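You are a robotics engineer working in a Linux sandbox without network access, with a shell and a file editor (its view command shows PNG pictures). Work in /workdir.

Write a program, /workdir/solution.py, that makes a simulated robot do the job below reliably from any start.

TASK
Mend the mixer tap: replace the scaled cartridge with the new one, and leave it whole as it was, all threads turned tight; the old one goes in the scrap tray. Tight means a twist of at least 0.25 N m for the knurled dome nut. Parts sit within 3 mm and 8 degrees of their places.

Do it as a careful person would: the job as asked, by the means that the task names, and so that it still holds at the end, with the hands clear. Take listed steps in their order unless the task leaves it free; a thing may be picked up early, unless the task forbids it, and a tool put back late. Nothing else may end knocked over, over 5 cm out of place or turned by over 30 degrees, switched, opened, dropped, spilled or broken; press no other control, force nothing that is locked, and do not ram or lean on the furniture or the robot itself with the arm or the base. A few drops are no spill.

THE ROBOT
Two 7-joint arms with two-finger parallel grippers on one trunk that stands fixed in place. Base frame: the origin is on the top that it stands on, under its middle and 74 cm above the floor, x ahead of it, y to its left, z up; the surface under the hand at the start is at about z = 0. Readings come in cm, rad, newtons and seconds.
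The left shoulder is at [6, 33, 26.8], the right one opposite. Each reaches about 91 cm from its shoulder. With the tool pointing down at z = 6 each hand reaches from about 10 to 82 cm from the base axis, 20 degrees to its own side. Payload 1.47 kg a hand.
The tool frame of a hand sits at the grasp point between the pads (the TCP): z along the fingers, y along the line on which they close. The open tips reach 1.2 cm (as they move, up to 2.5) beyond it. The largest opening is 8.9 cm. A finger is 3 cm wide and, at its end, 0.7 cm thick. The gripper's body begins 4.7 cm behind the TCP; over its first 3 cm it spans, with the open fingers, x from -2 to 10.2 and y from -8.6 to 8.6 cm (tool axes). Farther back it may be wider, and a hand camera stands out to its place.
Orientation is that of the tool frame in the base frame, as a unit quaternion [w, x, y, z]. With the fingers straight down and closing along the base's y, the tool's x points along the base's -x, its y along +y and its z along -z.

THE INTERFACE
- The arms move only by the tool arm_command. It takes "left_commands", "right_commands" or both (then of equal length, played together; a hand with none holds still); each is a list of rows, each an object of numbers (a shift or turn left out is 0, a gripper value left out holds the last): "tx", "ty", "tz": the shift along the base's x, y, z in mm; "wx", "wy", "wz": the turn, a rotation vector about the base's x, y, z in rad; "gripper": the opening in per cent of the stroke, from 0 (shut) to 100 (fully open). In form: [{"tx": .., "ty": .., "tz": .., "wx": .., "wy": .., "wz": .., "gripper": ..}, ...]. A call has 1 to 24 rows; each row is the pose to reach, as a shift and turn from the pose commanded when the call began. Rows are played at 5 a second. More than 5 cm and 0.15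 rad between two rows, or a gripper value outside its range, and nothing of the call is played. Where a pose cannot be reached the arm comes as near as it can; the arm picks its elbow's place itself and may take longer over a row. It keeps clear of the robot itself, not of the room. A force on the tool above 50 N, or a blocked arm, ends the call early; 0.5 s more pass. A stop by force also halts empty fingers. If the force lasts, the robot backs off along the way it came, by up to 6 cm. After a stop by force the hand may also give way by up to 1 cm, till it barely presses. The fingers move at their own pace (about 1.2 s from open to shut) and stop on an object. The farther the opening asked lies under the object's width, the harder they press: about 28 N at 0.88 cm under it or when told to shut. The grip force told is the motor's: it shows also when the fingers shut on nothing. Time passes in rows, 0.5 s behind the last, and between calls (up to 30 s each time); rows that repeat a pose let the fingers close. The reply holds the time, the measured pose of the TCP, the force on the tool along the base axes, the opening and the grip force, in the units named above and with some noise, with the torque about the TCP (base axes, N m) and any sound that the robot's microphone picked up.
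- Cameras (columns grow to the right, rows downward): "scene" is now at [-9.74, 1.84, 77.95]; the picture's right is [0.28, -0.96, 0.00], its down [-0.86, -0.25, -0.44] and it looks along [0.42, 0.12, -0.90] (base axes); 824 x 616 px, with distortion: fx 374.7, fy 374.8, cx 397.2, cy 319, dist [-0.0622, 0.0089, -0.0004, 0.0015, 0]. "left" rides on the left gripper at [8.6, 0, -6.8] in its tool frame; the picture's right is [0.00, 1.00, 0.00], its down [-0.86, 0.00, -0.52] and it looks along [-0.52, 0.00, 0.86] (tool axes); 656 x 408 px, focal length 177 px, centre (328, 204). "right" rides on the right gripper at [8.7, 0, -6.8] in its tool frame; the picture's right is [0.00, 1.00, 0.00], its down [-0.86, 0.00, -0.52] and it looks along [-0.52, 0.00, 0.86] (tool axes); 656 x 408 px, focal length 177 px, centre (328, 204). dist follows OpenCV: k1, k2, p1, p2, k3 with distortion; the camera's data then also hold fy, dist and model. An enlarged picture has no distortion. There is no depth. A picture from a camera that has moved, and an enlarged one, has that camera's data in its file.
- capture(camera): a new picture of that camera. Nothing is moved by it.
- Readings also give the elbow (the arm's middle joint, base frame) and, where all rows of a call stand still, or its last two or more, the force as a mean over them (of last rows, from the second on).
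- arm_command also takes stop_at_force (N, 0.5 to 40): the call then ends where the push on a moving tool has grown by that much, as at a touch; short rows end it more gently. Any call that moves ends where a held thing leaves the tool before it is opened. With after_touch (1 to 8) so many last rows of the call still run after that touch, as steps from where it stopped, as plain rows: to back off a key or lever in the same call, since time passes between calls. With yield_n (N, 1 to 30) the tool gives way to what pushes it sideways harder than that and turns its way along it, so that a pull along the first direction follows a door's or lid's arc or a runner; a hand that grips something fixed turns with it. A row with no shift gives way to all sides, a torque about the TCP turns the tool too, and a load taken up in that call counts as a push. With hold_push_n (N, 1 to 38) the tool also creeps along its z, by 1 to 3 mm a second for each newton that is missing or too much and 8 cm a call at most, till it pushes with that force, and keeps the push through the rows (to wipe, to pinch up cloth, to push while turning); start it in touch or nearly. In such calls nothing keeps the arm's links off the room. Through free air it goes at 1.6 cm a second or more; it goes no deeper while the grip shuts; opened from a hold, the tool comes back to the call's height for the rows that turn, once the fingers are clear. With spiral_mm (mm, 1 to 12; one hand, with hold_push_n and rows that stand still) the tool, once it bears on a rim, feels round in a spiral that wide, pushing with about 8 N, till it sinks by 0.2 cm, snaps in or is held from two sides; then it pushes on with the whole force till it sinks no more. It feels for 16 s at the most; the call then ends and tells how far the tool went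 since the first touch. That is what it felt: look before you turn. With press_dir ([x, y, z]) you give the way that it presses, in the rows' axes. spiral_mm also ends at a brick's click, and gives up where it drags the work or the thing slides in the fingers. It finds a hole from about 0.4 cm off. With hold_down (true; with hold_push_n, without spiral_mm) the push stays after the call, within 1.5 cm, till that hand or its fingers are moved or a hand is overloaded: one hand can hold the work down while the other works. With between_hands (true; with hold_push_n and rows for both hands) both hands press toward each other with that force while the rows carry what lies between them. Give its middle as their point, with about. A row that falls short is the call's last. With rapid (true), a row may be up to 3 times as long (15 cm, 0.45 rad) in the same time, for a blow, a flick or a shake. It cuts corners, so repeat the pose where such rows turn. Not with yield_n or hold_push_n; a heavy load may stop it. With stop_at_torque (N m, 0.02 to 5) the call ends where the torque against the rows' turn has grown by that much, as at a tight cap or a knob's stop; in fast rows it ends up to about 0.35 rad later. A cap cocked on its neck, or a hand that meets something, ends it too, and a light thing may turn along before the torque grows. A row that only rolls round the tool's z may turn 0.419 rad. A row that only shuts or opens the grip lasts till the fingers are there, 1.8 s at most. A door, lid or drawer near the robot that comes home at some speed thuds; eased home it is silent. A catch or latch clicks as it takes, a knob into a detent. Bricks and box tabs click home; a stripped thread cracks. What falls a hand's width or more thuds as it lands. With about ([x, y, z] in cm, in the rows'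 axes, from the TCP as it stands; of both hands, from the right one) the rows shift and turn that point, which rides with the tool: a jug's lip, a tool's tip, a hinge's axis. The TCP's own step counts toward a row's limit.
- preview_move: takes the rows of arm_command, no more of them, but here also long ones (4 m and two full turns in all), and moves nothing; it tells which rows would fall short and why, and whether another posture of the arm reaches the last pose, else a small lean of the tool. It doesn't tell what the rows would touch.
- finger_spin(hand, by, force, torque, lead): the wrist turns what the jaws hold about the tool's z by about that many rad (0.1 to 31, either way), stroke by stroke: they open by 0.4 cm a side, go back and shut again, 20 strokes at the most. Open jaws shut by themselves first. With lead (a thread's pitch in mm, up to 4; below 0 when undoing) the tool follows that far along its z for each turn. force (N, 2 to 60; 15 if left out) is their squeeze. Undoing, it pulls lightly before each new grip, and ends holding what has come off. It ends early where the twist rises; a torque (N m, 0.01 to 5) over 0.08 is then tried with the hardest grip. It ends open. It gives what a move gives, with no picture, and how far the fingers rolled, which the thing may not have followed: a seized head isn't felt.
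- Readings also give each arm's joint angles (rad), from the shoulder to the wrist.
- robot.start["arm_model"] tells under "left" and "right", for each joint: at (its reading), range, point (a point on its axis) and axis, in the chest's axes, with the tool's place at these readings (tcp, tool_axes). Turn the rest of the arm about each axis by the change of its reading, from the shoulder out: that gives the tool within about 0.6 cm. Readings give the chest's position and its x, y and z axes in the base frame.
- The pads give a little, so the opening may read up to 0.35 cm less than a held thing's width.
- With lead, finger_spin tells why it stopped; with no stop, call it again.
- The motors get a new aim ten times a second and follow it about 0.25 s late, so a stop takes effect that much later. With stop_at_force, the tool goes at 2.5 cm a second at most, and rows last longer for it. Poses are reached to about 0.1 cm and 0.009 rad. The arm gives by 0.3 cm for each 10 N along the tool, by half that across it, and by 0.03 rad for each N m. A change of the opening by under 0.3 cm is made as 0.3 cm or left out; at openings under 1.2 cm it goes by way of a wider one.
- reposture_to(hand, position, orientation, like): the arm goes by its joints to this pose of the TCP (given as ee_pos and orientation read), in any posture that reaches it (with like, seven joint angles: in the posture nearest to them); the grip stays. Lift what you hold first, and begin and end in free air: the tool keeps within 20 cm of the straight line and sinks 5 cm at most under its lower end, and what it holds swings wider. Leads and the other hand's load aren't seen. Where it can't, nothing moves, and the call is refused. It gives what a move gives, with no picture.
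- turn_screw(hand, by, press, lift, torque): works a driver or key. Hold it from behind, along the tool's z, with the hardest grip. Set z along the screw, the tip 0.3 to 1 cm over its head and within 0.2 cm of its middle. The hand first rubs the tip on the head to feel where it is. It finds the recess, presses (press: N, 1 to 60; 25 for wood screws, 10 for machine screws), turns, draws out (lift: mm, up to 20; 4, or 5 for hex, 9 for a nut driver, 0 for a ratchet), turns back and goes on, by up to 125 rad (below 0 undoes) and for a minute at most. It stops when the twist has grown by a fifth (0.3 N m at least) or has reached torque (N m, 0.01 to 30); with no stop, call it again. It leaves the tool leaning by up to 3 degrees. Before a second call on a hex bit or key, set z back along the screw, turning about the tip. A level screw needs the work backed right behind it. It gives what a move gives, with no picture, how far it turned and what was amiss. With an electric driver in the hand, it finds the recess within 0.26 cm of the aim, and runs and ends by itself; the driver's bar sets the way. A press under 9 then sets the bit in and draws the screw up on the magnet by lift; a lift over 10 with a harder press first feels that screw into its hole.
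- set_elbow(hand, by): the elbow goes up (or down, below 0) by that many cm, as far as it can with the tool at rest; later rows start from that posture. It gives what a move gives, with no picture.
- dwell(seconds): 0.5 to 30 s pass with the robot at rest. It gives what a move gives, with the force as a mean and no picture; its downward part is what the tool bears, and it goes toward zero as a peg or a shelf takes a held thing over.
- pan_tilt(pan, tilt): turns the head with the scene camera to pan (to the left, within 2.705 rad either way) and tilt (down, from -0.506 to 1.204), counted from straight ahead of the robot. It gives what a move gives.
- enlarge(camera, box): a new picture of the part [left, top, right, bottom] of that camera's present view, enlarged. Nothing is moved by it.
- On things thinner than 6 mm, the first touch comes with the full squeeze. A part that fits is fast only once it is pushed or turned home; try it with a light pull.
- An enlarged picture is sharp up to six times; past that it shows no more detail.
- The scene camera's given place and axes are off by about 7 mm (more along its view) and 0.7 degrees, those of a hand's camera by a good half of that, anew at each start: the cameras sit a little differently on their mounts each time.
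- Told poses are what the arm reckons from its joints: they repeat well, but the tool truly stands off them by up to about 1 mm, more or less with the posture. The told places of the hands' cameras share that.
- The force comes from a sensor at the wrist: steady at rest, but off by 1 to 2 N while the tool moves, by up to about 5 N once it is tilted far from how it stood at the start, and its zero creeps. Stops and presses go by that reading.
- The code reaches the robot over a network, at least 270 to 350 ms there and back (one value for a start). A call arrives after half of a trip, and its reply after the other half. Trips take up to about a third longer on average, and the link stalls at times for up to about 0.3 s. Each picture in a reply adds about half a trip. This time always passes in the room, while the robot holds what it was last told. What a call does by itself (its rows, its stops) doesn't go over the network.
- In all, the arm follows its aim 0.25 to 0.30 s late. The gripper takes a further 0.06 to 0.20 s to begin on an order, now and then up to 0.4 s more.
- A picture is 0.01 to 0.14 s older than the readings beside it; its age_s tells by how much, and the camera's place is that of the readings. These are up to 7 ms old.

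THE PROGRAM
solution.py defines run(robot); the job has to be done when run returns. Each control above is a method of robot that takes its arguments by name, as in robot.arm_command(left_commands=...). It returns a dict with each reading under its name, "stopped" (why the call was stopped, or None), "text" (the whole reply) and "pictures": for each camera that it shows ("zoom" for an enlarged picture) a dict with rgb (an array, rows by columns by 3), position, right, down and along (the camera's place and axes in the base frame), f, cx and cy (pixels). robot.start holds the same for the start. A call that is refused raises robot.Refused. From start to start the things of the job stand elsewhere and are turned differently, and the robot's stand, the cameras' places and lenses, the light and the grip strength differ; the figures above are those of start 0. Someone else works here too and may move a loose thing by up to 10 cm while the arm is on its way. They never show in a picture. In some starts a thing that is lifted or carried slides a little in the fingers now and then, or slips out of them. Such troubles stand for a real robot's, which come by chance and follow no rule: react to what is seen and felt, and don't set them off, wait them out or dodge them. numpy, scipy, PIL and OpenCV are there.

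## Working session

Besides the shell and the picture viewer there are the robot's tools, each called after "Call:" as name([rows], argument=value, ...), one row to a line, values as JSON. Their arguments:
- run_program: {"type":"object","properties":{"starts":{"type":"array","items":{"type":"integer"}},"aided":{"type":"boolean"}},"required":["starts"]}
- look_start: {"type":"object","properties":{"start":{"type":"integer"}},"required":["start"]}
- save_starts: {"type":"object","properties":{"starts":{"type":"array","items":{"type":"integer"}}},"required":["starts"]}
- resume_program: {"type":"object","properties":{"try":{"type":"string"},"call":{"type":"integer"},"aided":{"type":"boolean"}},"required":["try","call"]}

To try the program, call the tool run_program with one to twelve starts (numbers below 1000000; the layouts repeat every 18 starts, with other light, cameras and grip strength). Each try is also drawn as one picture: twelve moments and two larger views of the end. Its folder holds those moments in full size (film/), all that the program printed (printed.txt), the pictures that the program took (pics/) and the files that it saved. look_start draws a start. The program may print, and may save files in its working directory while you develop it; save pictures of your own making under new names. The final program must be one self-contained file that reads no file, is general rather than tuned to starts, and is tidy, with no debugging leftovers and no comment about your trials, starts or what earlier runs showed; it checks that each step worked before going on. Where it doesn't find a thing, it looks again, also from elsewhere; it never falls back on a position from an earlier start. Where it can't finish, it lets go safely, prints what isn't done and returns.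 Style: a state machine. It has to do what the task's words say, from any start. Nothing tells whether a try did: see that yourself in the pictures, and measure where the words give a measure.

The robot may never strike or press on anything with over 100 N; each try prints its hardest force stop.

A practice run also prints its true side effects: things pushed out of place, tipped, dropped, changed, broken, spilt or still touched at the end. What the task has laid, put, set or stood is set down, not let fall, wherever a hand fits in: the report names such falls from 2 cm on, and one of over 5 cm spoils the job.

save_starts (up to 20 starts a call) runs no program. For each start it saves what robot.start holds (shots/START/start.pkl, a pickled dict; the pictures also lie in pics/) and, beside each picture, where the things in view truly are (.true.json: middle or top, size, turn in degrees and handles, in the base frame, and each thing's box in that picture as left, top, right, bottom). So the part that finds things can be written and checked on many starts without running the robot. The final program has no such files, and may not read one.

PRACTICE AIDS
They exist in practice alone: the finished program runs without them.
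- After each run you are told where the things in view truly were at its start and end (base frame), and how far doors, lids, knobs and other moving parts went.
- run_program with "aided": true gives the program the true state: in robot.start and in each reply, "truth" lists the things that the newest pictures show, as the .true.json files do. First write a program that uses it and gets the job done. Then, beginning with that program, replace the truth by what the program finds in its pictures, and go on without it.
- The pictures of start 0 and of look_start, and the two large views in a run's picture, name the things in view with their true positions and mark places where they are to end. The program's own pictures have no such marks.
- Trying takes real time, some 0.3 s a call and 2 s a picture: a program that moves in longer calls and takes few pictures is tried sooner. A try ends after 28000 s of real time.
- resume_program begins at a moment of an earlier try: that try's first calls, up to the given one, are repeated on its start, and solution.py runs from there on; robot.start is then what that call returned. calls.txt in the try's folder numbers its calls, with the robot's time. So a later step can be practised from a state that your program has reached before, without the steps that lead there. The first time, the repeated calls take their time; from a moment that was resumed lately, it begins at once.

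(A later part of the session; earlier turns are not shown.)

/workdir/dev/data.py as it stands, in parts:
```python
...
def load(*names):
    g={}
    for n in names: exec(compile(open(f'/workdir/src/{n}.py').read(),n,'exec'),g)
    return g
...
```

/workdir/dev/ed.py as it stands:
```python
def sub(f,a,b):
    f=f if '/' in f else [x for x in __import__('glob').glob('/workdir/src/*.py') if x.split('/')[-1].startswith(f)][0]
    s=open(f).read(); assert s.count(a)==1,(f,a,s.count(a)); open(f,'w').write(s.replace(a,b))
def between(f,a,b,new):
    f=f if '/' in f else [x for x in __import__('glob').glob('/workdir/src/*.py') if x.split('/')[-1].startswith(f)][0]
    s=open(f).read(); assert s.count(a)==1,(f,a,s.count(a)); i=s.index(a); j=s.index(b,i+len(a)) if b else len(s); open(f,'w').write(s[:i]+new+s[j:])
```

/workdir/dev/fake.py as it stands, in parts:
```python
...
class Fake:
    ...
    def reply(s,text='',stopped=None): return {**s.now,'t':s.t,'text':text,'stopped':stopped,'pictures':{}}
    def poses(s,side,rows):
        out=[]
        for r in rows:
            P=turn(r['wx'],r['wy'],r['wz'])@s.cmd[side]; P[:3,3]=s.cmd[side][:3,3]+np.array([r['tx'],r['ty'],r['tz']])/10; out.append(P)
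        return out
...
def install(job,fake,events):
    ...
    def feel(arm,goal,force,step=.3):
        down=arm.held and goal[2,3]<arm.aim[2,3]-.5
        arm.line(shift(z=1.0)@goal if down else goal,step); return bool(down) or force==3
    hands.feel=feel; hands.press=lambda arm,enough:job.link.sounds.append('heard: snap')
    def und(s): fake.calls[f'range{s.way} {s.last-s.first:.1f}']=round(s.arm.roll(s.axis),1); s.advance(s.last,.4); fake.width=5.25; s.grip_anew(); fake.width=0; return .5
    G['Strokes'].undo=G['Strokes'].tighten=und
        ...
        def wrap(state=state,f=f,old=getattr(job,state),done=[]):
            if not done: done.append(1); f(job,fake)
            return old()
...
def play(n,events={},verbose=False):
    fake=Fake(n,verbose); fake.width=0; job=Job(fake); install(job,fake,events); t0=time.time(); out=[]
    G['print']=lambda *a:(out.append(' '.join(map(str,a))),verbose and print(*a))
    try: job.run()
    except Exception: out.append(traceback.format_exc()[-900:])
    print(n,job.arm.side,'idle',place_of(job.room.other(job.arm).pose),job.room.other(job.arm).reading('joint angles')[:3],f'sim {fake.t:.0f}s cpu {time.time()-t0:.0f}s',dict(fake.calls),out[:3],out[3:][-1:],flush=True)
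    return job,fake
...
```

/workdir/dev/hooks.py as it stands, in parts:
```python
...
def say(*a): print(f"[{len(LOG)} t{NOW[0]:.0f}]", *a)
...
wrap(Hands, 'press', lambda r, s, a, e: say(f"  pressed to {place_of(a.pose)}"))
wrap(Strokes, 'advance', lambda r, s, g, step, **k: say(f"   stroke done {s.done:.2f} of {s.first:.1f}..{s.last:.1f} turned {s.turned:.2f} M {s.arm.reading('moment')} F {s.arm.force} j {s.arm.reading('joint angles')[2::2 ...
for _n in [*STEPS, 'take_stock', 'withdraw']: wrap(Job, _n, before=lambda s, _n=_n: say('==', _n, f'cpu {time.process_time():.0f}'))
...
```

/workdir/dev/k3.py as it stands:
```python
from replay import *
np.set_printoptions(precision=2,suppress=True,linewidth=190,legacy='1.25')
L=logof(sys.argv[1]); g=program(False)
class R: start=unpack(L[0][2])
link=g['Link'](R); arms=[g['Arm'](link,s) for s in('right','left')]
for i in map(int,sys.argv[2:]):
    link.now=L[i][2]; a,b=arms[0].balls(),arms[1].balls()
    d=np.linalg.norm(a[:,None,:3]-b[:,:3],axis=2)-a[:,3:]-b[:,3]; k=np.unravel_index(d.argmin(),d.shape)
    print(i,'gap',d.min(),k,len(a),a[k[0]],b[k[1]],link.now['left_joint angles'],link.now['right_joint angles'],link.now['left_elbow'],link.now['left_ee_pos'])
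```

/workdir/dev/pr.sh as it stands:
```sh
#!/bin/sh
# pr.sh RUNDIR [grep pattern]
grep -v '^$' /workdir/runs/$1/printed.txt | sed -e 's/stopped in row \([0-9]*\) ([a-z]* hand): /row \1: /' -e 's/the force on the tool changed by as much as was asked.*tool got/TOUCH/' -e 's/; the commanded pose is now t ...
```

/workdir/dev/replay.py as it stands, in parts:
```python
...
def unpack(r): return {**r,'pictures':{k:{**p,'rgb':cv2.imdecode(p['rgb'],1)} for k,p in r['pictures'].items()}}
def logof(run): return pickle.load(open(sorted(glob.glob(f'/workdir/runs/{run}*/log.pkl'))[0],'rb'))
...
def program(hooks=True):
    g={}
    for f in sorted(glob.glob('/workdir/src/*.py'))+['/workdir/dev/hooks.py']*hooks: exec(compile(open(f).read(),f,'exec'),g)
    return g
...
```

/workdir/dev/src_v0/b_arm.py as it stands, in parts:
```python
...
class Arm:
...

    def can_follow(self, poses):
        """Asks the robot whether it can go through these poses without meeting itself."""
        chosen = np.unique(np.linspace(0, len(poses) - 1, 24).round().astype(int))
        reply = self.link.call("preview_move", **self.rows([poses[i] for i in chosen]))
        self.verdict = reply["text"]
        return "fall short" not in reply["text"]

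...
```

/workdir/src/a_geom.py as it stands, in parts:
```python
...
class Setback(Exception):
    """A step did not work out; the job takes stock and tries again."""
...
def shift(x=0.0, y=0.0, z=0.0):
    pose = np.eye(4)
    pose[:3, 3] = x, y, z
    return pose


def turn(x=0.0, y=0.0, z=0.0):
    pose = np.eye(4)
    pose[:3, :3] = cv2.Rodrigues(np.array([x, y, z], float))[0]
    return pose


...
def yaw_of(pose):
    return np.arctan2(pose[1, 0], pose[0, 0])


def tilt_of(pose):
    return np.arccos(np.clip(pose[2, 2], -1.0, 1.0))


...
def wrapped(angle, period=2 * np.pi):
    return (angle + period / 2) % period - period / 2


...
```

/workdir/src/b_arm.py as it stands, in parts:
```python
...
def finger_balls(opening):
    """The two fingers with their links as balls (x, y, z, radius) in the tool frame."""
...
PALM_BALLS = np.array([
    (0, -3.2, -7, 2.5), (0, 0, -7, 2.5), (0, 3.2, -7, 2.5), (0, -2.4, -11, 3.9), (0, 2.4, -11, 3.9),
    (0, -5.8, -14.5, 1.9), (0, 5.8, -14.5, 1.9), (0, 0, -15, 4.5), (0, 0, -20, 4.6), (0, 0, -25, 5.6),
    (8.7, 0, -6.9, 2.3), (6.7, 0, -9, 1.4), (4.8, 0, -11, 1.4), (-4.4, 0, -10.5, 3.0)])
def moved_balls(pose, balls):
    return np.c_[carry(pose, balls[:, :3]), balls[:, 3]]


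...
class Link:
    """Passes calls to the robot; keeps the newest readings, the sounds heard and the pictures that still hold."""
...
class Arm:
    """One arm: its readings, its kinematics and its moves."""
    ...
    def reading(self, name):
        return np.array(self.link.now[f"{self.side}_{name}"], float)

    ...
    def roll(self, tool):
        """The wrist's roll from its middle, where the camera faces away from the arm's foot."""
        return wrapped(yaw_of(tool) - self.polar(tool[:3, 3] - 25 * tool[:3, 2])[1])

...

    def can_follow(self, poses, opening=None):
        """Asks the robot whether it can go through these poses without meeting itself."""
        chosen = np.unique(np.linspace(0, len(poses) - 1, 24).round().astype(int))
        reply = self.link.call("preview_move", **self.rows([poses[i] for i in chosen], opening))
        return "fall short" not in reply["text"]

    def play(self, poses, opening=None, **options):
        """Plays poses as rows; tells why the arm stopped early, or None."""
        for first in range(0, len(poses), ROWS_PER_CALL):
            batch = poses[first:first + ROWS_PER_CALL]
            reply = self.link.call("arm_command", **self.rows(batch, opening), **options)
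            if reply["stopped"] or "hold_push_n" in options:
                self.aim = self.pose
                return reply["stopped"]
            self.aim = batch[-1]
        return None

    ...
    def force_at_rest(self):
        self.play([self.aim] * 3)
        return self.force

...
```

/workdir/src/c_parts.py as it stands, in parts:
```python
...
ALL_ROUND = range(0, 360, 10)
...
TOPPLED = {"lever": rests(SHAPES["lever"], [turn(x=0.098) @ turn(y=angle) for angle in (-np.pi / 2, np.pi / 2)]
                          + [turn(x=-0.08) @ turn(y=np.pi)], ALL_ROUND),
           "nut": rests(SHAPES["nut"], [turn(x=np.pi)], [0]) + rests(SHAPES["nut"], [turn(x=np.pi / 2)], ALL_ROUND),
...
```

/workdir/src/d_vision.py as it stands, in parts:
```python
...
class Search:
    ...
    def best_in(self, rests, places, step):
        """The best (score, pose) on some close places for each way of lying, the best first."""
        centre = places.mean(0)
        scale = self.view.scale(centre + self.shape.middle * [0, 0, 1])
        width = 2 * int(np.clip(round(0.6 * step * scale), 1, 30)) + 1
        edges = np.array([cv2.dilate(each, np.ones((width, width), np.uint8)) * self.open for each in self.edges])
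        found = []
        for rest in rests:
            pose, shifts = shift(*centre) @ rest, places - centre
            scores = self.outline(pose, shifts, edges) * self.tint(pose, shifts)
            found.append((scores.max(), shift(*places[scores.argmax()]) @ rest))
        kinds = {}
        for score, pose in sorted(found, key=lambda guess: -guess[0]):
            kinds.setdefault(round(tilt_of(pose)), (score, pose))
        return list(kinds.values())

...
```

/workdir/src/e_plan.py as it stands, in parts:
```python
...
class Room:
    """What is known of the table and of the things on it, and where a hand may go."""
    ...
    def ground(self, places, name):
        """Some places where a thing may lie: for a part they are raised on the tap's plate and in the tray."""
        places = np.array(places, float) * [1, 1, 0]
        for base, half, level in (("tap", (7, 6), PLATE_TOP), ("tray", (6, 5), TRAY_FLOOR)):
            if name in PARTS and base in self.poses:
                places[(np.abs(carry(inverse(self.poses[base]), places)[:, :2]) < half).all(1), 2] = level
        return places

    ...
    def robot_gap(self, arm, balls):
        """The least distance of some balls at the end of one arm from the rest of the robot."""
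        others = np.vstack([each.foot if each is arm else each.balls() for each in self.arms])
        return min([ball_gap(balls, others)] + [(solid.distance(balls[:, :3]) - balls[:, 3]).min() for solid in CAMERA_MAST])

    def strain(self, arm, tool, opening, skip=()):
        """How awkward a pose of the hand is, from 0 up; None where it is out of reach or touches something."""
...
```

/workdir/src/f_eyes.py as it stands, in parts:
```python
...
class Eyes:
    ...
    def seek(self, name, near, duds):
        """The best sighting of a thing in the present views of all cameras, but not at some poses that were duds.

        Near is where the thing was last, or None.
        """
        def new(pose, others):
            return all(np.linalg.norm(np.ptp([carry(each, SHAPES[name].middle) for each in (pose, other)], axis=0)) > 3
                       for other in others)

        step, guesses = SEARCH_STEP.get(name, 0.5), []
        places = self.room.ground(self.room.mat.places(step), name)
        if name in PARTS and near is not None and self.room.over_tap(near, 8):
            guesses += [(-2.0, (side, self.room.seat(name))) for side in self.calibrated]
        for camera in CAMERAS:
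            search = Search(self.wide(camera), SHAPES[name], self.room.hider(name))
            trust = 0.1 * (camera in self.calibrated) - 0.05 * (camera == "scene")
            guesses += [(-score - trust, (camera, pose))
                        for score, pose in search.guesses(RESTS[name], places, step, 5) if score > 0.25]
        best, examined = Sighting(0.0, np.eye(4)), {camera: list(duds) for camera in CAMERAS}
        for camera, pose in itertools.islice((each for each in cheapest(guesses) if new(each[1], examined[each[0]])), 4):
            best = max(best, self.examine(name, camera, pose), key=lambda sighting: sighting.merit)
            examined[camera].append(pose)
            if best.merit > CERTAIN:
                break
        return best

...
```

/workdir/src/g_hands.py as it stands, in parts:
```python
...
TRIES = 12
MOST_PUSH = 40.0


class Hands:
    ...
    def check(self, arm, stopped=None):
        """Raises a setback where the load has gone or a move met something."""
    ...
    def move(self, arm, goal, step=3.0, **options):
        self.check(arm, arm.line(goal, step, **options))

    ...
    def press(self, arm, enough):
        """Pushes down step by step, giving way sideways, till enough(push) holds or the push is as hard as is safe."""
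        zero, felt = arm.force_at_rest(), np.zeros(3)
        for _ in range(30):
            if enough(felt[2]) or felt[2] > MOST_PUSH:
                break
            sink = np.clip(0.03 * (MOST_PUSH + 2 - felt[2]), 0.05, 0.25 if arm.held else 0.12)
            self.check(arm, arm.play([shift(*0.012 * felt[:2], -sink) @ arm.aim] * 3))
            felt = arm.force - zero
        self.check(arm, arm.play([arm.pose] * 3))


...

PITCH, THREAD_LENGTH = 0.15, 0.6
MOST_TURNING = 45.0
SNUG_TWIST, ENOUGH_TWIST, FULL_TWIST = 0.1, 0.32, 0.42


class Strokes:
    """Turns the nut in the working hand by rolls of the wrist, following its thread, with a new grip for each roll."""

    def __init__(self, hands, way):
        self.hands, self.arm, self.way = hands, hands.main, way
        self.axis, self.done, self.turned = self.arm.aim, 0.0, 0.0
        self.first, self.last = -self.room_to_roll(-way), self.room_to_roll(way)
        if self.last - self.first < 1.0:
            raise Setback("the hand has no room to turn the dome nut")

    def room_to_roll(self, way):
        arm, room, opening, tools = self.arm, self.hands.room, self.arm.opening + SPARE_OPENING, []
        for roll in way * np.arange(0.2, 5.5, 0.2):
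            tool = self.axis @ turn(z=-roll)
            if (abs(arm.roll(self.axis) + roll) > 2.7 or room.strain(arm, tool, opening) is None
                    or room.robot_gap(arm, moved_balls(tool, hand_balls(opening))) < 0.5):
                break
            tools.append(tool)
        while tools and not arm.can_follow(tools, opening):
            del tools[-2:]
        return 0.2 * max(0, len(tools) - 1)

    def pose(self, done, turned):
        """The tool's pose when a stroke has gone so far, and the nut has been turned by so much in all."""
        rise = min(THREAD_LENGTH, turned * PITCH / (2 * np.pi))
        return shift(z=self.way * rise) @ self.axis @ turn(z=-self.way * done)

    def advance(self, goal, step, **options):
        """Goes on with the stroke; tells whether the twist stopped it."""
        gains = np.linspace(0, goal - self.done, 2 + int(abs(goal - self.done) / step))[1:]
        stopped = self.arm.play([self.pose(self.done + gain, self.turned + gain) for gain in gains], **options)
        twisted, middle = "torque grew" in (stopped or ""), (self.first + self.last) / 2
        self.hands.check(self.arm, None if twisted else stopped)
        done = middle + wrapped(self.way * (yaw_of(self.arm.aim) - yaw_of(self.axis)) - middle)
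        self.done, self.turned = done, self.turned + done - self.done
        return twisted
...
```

```bash
cd /workdir; dev/pr.sh 022_start0 | grep -v 'stroke done\|TOUCH' | sed -n '/t289\] == remove_nut/,$p' | cut -c1-230 | tail -32; cd dev; python - <<'E'
from replay import *
np.set_printoptions(precision=2,suppress=True,linewidth=190,legacy='1.25')
L=logof('022_start0')
i0=[i for i,e in enumerate(L) if 'blocked' in (e[2].get('stopped') or '')][0]
for i in range(i0-12,i0+2):
    n,a,r=L[i]
    if 'left_ee_pos' in r:
        rows=a.get('right_commands')
        print(i,n[:5],rows and (len(rows),{k:round(v,2) for k,v in rows[-1].items() if abs(v)>.005 or k=='gripper'}),r['left_joint angles'][:4],r['left_ee_pos'],r['right_joint angles'],r['right_ee_pos'],r['right_ft_force'],[l[:90] for l in r['text'].splitlines() if 'out of reach' in l])
E
```

```text
[198 t301]   examine nut right merit 0.84 at [18.11 25.    9.89] yaw 45 tilt 0 | err [0.11 0.   0.09] -0deg truetilt 0
[201 t308]  right took nut lean 0 roll -1.9 w 5.24 square True
[308 t478]   examine nut right merit 0.86 at [18.11 25.03 10.01] yaw 150 tilt 0 | err [0.11 0.03 0.01] 0deg truetilt 0
Setback in undoing the dome nut: the dome nut is still on its thread.
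[308 t478] == take_stock cpu 20
[308 t478] == remove_nut cpu 20
[309 t478]    preview: right hand would fall short: row 8, 9, 10, 11, 12, 13, 14, 15, 16 (row 8: the arm would meet the other arm; short by 0.0 cm and 0.175 rad; no clear posture reaches the la
[310 t478]    preview: right hand would fall short: row 8, 9, 10, 11, 12, 13, 14 (row 8: the arm would meet the other arm; short by 0.0 cm and 0.157 rad; no clear posture reaches the last pose 
[311 t478]    preview: right hand would fall short: row 8, 9, 10 (row 8: the arm would meet the other arm; short by 0.0 cm and 0.14 rad; no clear posture reaches the last pose from here; it doe
[312 t478]    preview: right hand would fall short: row 8, 9, 10, 11, 12 (row 8: the arm would meet the other arm; short by 0.0 cm and 0.157 rad; no clear posture reaches the last pose from her
[313 t478]    preview: right hand would fall short: row 8, 9, 10, 11, 12, 13, 14, 15, 16, 17, 18 (row 8: the arm would meet the other arm; short by 0.0 cm and 0.175 rad; another posture of the 
[314 t478]    preview: right hand would fall short: row 8, 9, 10, 11, 12, 13, 14, 15, 16, 17, 18, 19, 20 (row 8: the arm would meet the other arm; short by 0.0 cm and 0.175 rad; another posture
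[319 t488]   examine nut right merit 0.83 at [18.13 25.03 10.03] yaw 150 tilt 0 | err [0.13 0.03 0.03] -0deg truetilt 0
[322 t495]  right took nut lean 0 roll -1.9 w 5.28 square True
[356 t548]     right stopped: row 4: the arm was blocked p [17.98, 25.11, 12.99] F [-0.8, 1.3, 0.2] w 5.28
Setback in undoing the dome nut: a move was stopped: row 4: the arm was blocked.
[356 t548] == take_stock cpu 20
[357 t549]     right stopped: row 3: the arm was blocked p [17.98, 25.11, 12.99] F [-0.6, 1.0, -0.1] w 5.28
Setback in undoing the dome nut: a move was stopped: row 3: the arm was blocked.
[357 t549] == take_stock cpu 20
[358 t551]     right stopped: row 3: the arm was blocked p [17.98, 25.11, 12.99] F [-0.3, 0.9, -0.1] w 5.28
Setback in undoing the dome nut: a move was stopped: row 3: the arm was blocked.
[358 t551] == take_stock cpu 20
[359 t552]     right stopped: row 3: the arm was blocked p [17.98, 25.11, 12.99] F [-0.3, 0.9, -0.2] w 5.28
Setback in undoing the dome nut: a move was stopped: row 3: the arm was blocked.
[359 t552] == take_stock cpu 20
[360 t554]     right stopped: row 3: the arm was blocked p [17.98, 25.11, 12.99] F [-0.3, 0.9, -0.2] w 5.28
Setback in undoing the dome nut: a move was stopped: row 3: the arm was blocked.
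[360 t554] == withdraw cpu 20
[361 t555]     right stopped: row 4: the arm was blocked p [17.98, 25.11, 12.99] F [-0.3, 0.8, -0.1] w 5.28
Not done: undoing the dome nut; putting the scaled cartridge in the tray; fitting the new cartridge; setting the dome nut on; tightening the dome nut; setting the lever on; pressing the lever home; th
[364 t560] END cpu 20
343 arm_c (9, {'tz': 9.0}) [0.255, -1.072, -0.592, 2.154] [18.93, 55.51, 38.01] [0.974, 0.559, 0.482, 1.641, -0.29, 1.016, -0.442] [18.02, 25.03, 12.77] [-1.4, 1.2, 0.0] []
344 arm_c (3, {'tx': 1.09, 'ty': 0.03, 'tz': 0.75, 'wz': -0.32}) [0.255, -1.072, -0.592, 2.154] [18.93, 55.51, 38.01] [1.016, 0.546, 0.428, 1.642, -0.255, 1.009, -0.15] [18.03, 25.03, 12.76] [-3.3, 2.5, 0.0] []
345 arm_c (1, {'gripper': 79.21}) [0.255, -1.072, -0.592, 2.154] [18.92, 55.51, 38.01] [1.016, 0.548, 0.424, 1.637, -0.257, 1.011, -0.152] [18.31, 25.09, 12.87] [0.2, 1.3, -0.4] []
346 arm_c (8, {'wz': -2.8}) [0.255, -1.072, -0.592, 2.154] [18.93, 55.51, 38.01] [1.077, 0.532, 0.349, 1.641, -0.206, 1.004, 0.265] [18.22, 25.04, 12.87] [-0.1, 1.3, 0.1] ['right hand out of reach, approached as far as the arm can: row 2 (row 2: the arm would mee']
347 arm_c (1, {'gripper': 0.0}) [0.255, -1.072, -0.592, 2.154] [18.93, 55.51, 38.01] [1.077, 0.532, 0.351, 1.642, -0.206, 1.0, 0.264] [18.09, 25.11, 12.89] [-2.0, 2.8, 0.3] []
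348 arm_c (8, {'tz': 0.67, 'wz': 2.8}) [0.255, -1.072, -0.592, 2.154] [18.93, 55.5, 38.01] [0.967, 0.559, 0.49, 1.637, -0.293, 1.018, -0.447] [18.0, 25.08, 12.91] [-3.2, 3.0, -0.3] ['right hand out of reach, approached as far as the arm can: row 3 (row 3: the arm would mee']
349 arm_c (9, {'tz': 9.0}) [0.255, -1.072, -0.592, 2.154] [18.93, 55.51, 38.01] [0.965, 0.559, 0.49, 1.639, -0.291, 1.016, -0.449] [18.0, 25.08, 12.92] [-2.2, 4.0, -0.2] []
350 arm_c (3, {'tx': 1.29, 'ty': -0.47, 'tz': -0.08, 'wx': -0.01, 'wz': -0.32}) [0.255, -1.072, -0.592, 2.154] [18.92, 55.51, 38.01] [1.012, 0.548, 0.435, 1.637, -0.26, 1.014, -0.152] [18.03, 25.09, 12.91] [-3.8, 4.0, 0.0] []
351 arm_c (1, {'gripper': 79.21}) [0.255, -1.072, -0.592, 2.154] [18.92, 55.51, 38.01] [1.012, 0.548, 0.435, 1.637, -0.26, 1.014, -0.152] [18.03, 25.09, 12.91] [0.2, 1.3, -0.1] []
352 arm_c (8, {'wz': -2.8}) [0.255, -1.072, -0.592, 2.154] [18.93, 55.5, 38.01] [1.079, 0.534, 0.347, 1.635, -0.211, 1.011, 0.298] [18.32, 25.01, 12.91] [0.0, 1.4, 0.2] ['right hand out of reach, approached as far as the arm can: row 2 (row 2: the arm would mee']
353 arm_c (1, {'gripper': 0.0}) [0.255, -1.072, -0.592, 2.154] [18.92, 55.51, 38.01] [1.079, 0.538, 0.351, 1.63, -0.209, 1.016, 0.297] [18.07, 25.12, 12.97] [-3.9, 2.7, 0.9] []
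354 arm_c (8, {'tz': 0.67, 'wz': 2.8}) [0.255, -1.072, -0.592, 2.154] [18.92, 55.5, 38.01] [0.963, 0.56, 0.497, 1.635, -0.304, 1.025, -0.454] [17.98, 25.11, 12.99] [-4.4, 1.6, 1.6] ['right hand out of reach, approached as far as the arm can: row 3 (row 3: the arm would mee']
355 arm_c (9, {'tz': 9.0}) [0.255, -1.072, -0.592, 2.154] [18.93, 55.5, 38.01] [0.965, 0.559, 0.497, 1.635, -0.304, 1.023, -0.454] [17.98, 25.11, 12.99] [-0.8, 1.3, 0.2] []
356 arm_c (15, {'tz': 42.67}) [0.255, -1.072, -0.592, 2.154] [18.93, 55.5, 38.01] [0.963, 0.56, 0.497, 1.635, -0.304, 1.023, -0.454] [17.98, 25.11, 12.99] [-0.6, 1.0, -0.1] []
```

View /workdir/runs/022_start0/film.png

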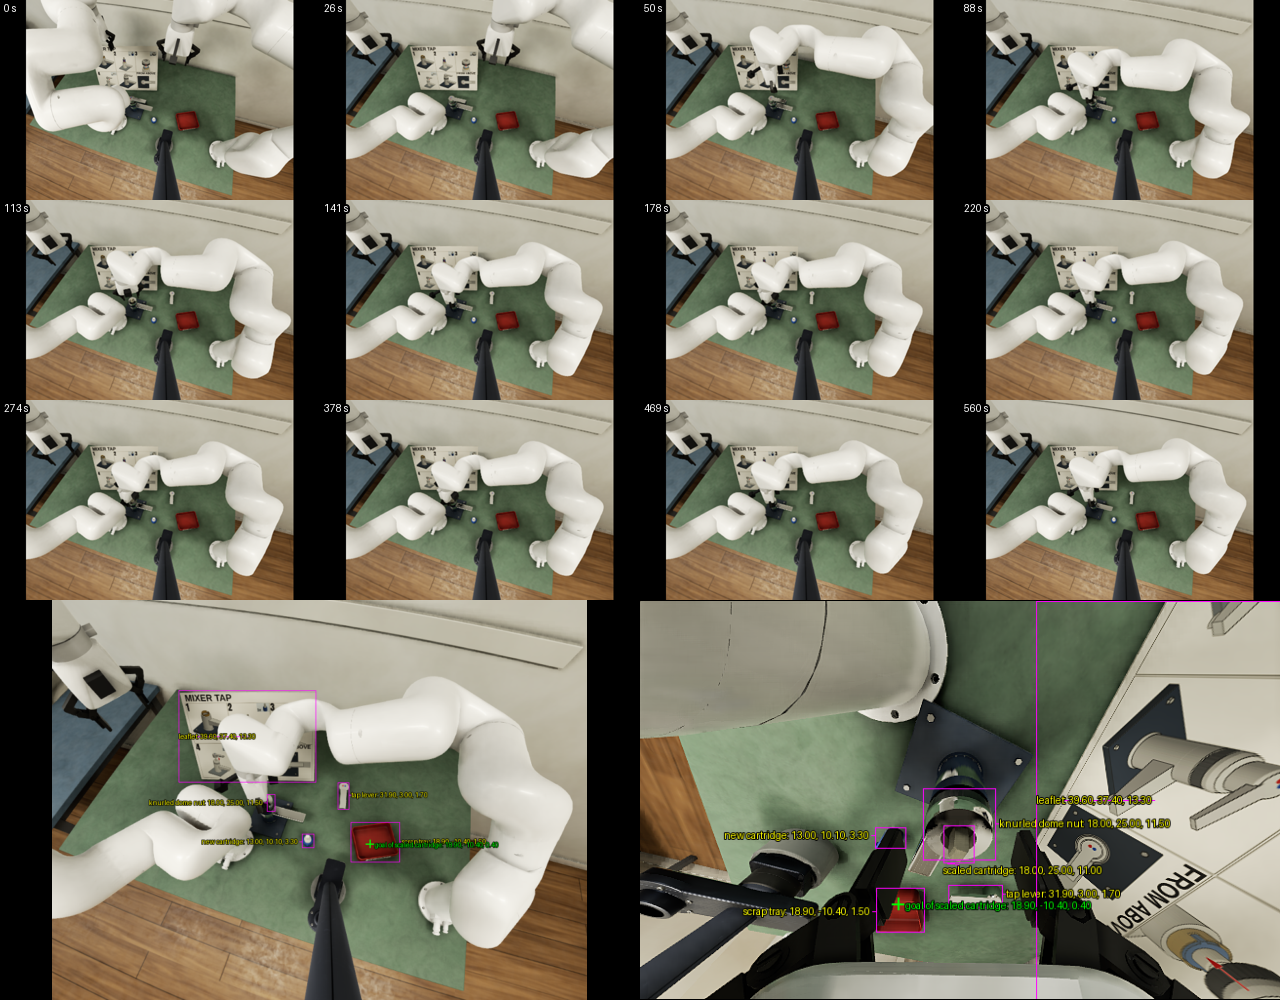

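```bash
cd /workdir/dev; python k3.py 022_start0 79 83 85 89 91 352 354 | cut -c1-120; cat > k6.py <<'E'
from replay import *
np.set_printoptions(precision=2,suppress=True,linewidth=190,legacy='1.25')
L=logof('022_start0'); g=program(False); globals().update(g)
class R: start=unpack(L[0][2])
link=Link(R); arms=[Arm(link,s) for s in('right','left')]; room=Room(arms); link.now=L[76][2]; a=arms[0]; P=a.pose
for r in np.arange(-2.7,1.0,.15):
    T=P@turn(z=-(r-a.roll(P))); print(f'{r:.2f}',[round(room.robot_gap(a,moved_balls(shift(z=z)@T,b)),2) for z in(0,3) for b in(finger_balls(5.28),finger_balls(6.3),finger_balls(7.05),PALM_BALLS)])
for i in (79,83,85,352,354): link.now=L[i][2]; print(i,a.roll(a.pose))
E
python k6.py; grep -l . ../runs/02*/printed.txt >/dev/null; python - <<'E'
from replay import *
for r in sorted(glob.glob('/workdir/runs/0[12]*/log.pkl')):
    try: L=pickle.load(open(r,'rb')); n=[(i,[l[:130] for l in e[2]['text'].splitlines() if 'out of reach' in l][0]) for i,e in enumerate(L) if e[0]!='preview_move' and 'out of reach' in e[2].get('text','')]
    except Exception as e: continue
    if n: print(r[14:28],len(n),n[:2])
E
```

```text
79 gap 0.7453673037930892 (69, 8) 78 [12.37 24.15 26.65  1.9 ] [ 4.08 25.74 26.77  5.8 ] [0.258, -1.073, -0.592, 2.152, 
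83 gap 1.234729968907808 (69, 8) 78 [12.91 27.09 26.73  1.9 ] [ 4.08 25.74 26.77  5.8 ] [0.258, -1.073, -0.592, 2.152, -
85 gap 0.9068457825556662 (74, 4) 78 [14.6  32.96 19.16  2.3 ] [ 5.99 32.99 17.85  5.5 ] [0.258, -1.073, -0.592, 2.152, 
89 gap 1.1461341748623797 (69, 8) 78 [12.81 27.14 26.68  1.9 ] [ 4.08 25.74 26.77  5.8 ] [0.258, -1.073, -0.592, 2.152, 
91 gap 0.7892561646682994 (74, 4) 78 [14.46 32.97 19.29  2.3 ] [ 5.99 32.99 17.85  5.5 ] [0.258, -1.073, -0.592, 2.152, 
352 gap 1.2243302291825602 (69, 8) 78 [12.88 27.15 27.46  1.9 ] [ 4.1  25.73 26.77  5.8 ] [0.255, -1.072, -0.592, 2.154,
354 gap 0.6573719166038803 (74, 5) 78 [14.4  32.88 19.88  2.3 ] [ 5.99 32.99 22.31  5.8 ] [0.255, -1.072, -0.592, 2.154,
-2.70 [4.24, 4.01, 3.84, 0.99, 4.17, 3.98, 3.67, 1.46]
-2.55 [4.95, 4.8, 4.7, 1.47, 4.77, 4.33, 3.99, 1.91]
-2.40 [5.7, 5.63, 5.6, 1.96, 5.13, 4.75, 4.45, 2.01]
-2.25 [6.47, 6.49, 6.51, 1.62, 5.6, 5.29, 5.04, 1.68]
-2.10 [7.26, 7.35, 7.42, 1.41, 6.15, 5.91, 5.72, 1.46]
-1.95 [7.93, 8.05, 8.15, 1.33, 6.77, 6.6, 6.47, 1.38]
-1.80 [7.35, 7.44, 7.53, 1.39, 7.18, 7.26, 7.25, 1.43]
-1.65 [6.56, 6.59, 6.62, 1.59, 6.5, 6.54, 6.55, 1.14]
-1.50 [5.79, 5.73, 5.7, 1.76, 5.71, 5.7, 5.65, 0.99]
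-1.35 [5.03, 4.89, 4.8, 1.75, 4.96, 4.87, 4.76, 0.98]
-1.20 [4.32, 4.1, 3.94, 1.87, 4.24, 4.07, 3.92, 1.1]
-1.05 [3.68, 3.37, 3.15, 2.11, 3.6, 3.34, 3.15, 1.37]
-0.90 [3.15, 2.75, 2.47, 2.27, 3.06, 2.72, 2.49, 1.75]
-0.75 [2.74, 2.28, 1.94, 1.69, 2.65, 2.25, 1.97, 2.13]
-0.60 [2.49, 1.98, 1.6, 1.28, 2.4, 1.95, 1.63, 1.73]
-0.45 [2.42, 1.89, 1.49, 1.06, 2.33, 1.85, 1.52, 1.52]
-0.30 [2.42, 1.89, 1.49, 1.05, 2.33, 1.86, 1.52, 1.52]
-0.15 [2.49, 1.97, 1.59, 1.06, 2.39, 1.94, 1.62, 1.53]
-0.00 [2.72, 2.26, 1.91, 0.73, 2.63, 2.23, 1.94, 1.21]
0.15 [3.12, 2.72, 2.43, 0.61, 3.03, 2.69, 2.46, 1.1]
0.30 [3.65, 3.33, 3.11, 0.7, 3.57, 3.3, 3.11, 1.19]
0.45 [4.28, 4.05, 3.89, 1.01, 4.2, 4.03, 3.68, 1.48]
0.60 [4.99, 4.84, 4.75, 1.11, 4.79, 4.35, 4.01, 0.74]
0.75 [5.74, 5.68, 5.65, -0.02, 5.16, 4.78, 4.48, -0.41]
0.90 [6.52, 6.54, 6.57, -0.97, 5.63, 5.32, 5.08, -1.38]
79 0.35759487118537336
83 -0.18187532790847705
85 0.6166220176252235
352 -0.16839817264290424
354 0.6418335733203153
018_start0/log 1 [(150, 'right hand out of reach, approached as far as the arm can: row 1 (row 1: the arm would meet the other arm; short by 0.9 cm and 0.0')]
021_start0/log 6 [(82, 'right hand out of reach, approached as far as the arm can: row 3 (row 3: the arm would meet the other arm; short by 0.0 cm and 0.3'), (91, 'right hand out of reach, approached as far as the arm can: row 3 (row 3: the arm would meet the other arm; short by 0.0 cm and 0.3')]
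022_start0/log 79 [(83, 'right hand out of reach, approached as far as the arm can: row 2 (row 2: the arm would meet the other arm; short by 0.0 cm and 0.1'), (85, 'right hand out of reach, approached as far as the arm can: row 3 (row 3: the arm would meet the other arm; short by 0.0 cm and 0.2')]
```

```bash
cd /workdir/dev; python - <<'E'
from ed import *
sub('b','''            if reply["stopped"] or "hold_push_n" in options:
                self.aim = self.pose
                return reply["stopped"]
''','''            stopped = reply["stopped"] or ("out of reach" if "out of reach" in reply["text"] else None)
            if stopped or "hold_push_n" in options:
                self.aim = self.pose
                return stopped
''')
sub('b','''    def can_follow(self, poses, opening=None):''','''    def can_follow(self, poses):''')
sub('b','''**self.rows([poses[i] for i in chosen], opening))''','''**self.rows([poses[i] for i in chosen]))''')
sub('c','''+ [turn(x=-0.08) @ turn(y=np.pi)], ALL_ROUND),''','''+ [turn(x=0.388), turn(x=-0.08) @ turn(y=np.pi)], ALL_ROUND),''')
sub('d','kinds.setdefault(round(tilt_of(pose)), (score, pose))','kinds.setdefault(round(2 * tilt_of(pose)), (score, pose))')
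sub('f','''        places = self.room.ground(self.room.mat.places(step), name)
''','''        places = self.room.ground(self.room.mat.places(step), name)
        places = places[np.all([np.linalg.norm(places - arm.foot[0, :3], axis=1) > 8 for arm in self.room.arms], axis=0)]
''')
between('g','PITCH, THREAD_LENGTH = ',None,'''PITCH, THREAD_LENGTH = 0.15, 0.6
MOST_TURNING = 45.0
SNUG_TWIST, ENOUGH_TWIST, FULL_TWIST = 0.1, 0.32, 0.42


class Strokes:
    """Turns the nut in the working hand by rolls of the wrist, following its thread, with a new grip for each roll."""

    def __init__(self, hands, way):
        self.hands, self.arm, self.way = hands, hands.main, way
        self.axis, self.opening, self.done, self.turned = self.arm.aim, self.arm.opening + 1.1, 0.0, 0.0
        self.first, self.last = -self.room_to_roll(-way), self.room_to_roll(way)

    def room_to_roll(self, way):
        arm, room, tools = self.arm, self.hands.room, []
        for roll in way * np.arange(0.2, 5.5, 0.2):
            tool = self.axis @ turn(z=-roll)
            if (abs(arm.roll(self.axis) + roll) > 2.7 or room.strain(arm, tool, self.opening) is None
                    or room.robot_gap(arm, moved_balls(tool, finger_balls(self.opening))) < 1.7):
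                break
            tools.append(tool)
        while tools and not arm.can_follow(tools):
            del tools[-2:]
        return 0.2 * max(0, len(tools) - 1)

    def pose(self, done, turned):
        """The tool's pose when a stroke has gone so far, and the nut has been turned by so much in all."""
        rise = min(THREAD_LENGTH, turned * PITCH / (2 * np.pi))
        return shift(z=self.way * rise) @ self.axis @ turn(z=-self.way * done)

    def roll(self, goal, step, **options):
        """Rolls the wrist to a place in the stroke, with the nut if it is held; tells whether the twist stopped it."""
        if self.last - self.first < 0.55:
            raise Setback("the hand has no room to turn the dome nut")
        held, middle = bool(self.arm.held), (self.first + self.last) / 2
        gains = np.linspace(0, goal - self.done, 2 + int(abs(goal - self.done) / step))[1:]
        stopped = self.arm.play([self.pose(self.done + gain, self.turned + held * gain) for gain in gains], **options)
        done = middle + wrapped(self.way * (yaw_of(self.arm.aim) - yaw_of(self.axis)) - middle)
        self.done, self.turned = done, self.turned + held * (done - self.done)
        if stopped == "out of reach":
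            self.first, self.last = (self.first, done - 0.25) if gains[0] > 0 else (done + 0.25, self.last)
            return self.roll(np.clip(done, self.first, self.last), step)
        twisted = "torque grew" in (stopped or "")
        self.hands.check(self.arm, None if twisted else stopped)
        return twisted

    def grip_anew(self):
        arm, room, grip = self.arm, self.hands.room, self.arm.hold
        room.poses["nut"], arm.held, arm.hold = arm.load_pose, None, None
        arm.grip(self.opening)
        self.roll(self.first, 0.4)
        arm.grip(0)
        room.last_seen["nut"], arm.held, arm.hold = room.poses.pop("nut"), "nut", grip

    def undo(self):
        """Turns till a light pull, free of any side load, lifts the nut; tells whether it came to that."""
        arm = self.arm
        while self.turned < MOST_TURNING:
            self.roll(self.last, 0.4)
            self.hands.move(arm, shift(*GIVE * arm.force_at_rest()[:2]) @ arm.aim)
            if not self.hands.feel(arm, shift(z=1.0) @ arm.aim, 8, step=0.1):
                return True
            self.hands.move(arm, self.pose(self.done, self.turned))
            self.grip_anew()
        return False

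    def tighten(self):
        """Runs the nut down, then turns on in small steps till it is tight; gives the twist that it withstood."""
        zero = np.median([self.twist_at(self.done) for _ in range(3)])
        while self.turned < MOST_TURNING:
            twisted = self.roll(self.last, 0.07, stop_at_torque=0.2)
            if self.done > self.last - 0.35:
                self.grip_anew()
            elif twisted:
                twists = []
                while len(twists) < 3 or (SNUG_TWIST < np.median(twists[-3:]) < FULL_TWIST and len(twists) < 11):
                    twists.append(self.twist_at(self.done + 0.03) - zero)
                if (twist := np.median(twists[-5:] if len(twists) == 11 else twists[-3:])) > ENOUGH_TWIST:
                    return twist
        return 0.0

    def twist_at(self, goal):
        self.roll(goal, 0.1)
        return self.arm.reading("moment")[2]
''')
sub('g','MOST_PUSH = 40.0\n','MOST_PUSH = 40.0\nGIVE = 0.013\n')
sub('g','shift(*0.012 * felt[:2], -sink)','shift(*GIVE * felt[:2], -sink)')
sub('./hooks.py',"wrap(Strokes, 'advance', lambda r, s, g, step, **k: say(","wrap(Strokes, 'roll', lambda r, s, g, step, **k: s.arm.held and say(")
sub('./fake.py','s.advance(s.last,.4)','s.roll(s.last,.4)')
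E
python fake.py 0 2 12 14; cd ..; for n in tray old new nut lever; do echo $n; grep -h "examine $n" runs/02[12]_start{2,3,4,6,7,8,9,10,11,12,13,17,23}/printed.txt | grep -v BAD | awk '{print $7}' | sort -n | head -14 | tr '\n' ' '; echo; done; grep "examine tray" runs/02[12]_*/printed.txt | awk '$8<0.6' | cut -c1-170
```

```text
0 right idle [18.99 55.51 38.  ] [ 0.32 -1.11 -0.6 ] sim 217s cpu 8s {'short': 0, 'shots': 8, 'puts': 7, 'range1 2.8': -1.1, 'range-1 2.8': -1.1} ['The dome nut withstands 0.50 N m.', 'The tap is mended.'] []
2 right idle [28.52 46.01 38.  ] [ 0.84 -1.1  -0.6 ] sim 221s cpu 6s {'short': 0, 'shots': 8, 'puts': 7, 'range1 4.8': -0.0, 'range-1 4.8': -0.0} ['The dome nut withstands 0.50 N m.', 'The tap is mended.'] []
12 right idle [31.13 39.74 38.  ] [ 1.11 -1.11 -0.6 ] sim 224s cpu 19s {'short': 0, 'shots': 8, 'puts': 7, 'range1 4.8': 0.0, 'range-1 4.8': 0.0} ['The dome nut withstands 0.50 N m.', 'The tap is mended.'] []
14 right idle [40.77 23.69 38.  ] [ 0.26 -0.38  0.  ] sim 247s cpu 6s {'short': 0, 'shots': 8, 'puts': 8, 'range1 4.8': 0.1, 'range-1 4.8': 0.1} ['The dome nut withstands 0.50 N m.', 'The tap is mended.'] []
tray
0.47 0.48 0.52 0.54 0.55 0.57 0.59 0.60 0.61 0.61 0.64 0.65 0.67 0.69 
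old
0.67 0.69 0.74 0.75 0.76 0.76 0.77 0.78 0.79 0.79 0.80 0.81 0.81 0.82 
new
0.50 0.55 0.58 0.62 0.62 0.63 0.64 0.65 0.65 0.65 0.66 0.66 0.66 0.67 
nut
0.69 0.69 0.70 0.72 0.74 0.75 0.76 0.77 0.77 0.77 0.79 0.79 0.81 0.81 
lever
0.63 0.66 0.67 0.68 0.69 0.70 0.71 0.73 0.73 0.77 0.78 0.79 0.81 0.81 
```

```bash
cd /workdir; ls; wc -l src/*.py
```

```text
dev
pics
runs
shots
solution.py
src
start0
  224 src/a_geom.py
  225 src/b_arm.py
  111 src/c_parts.py
  310 src/d_vision.py
  286 src/e_plan.py
  154 src/f_eyes.py
  375 src/g_hands.py
  253 src/h_job.py
 1938 total
```

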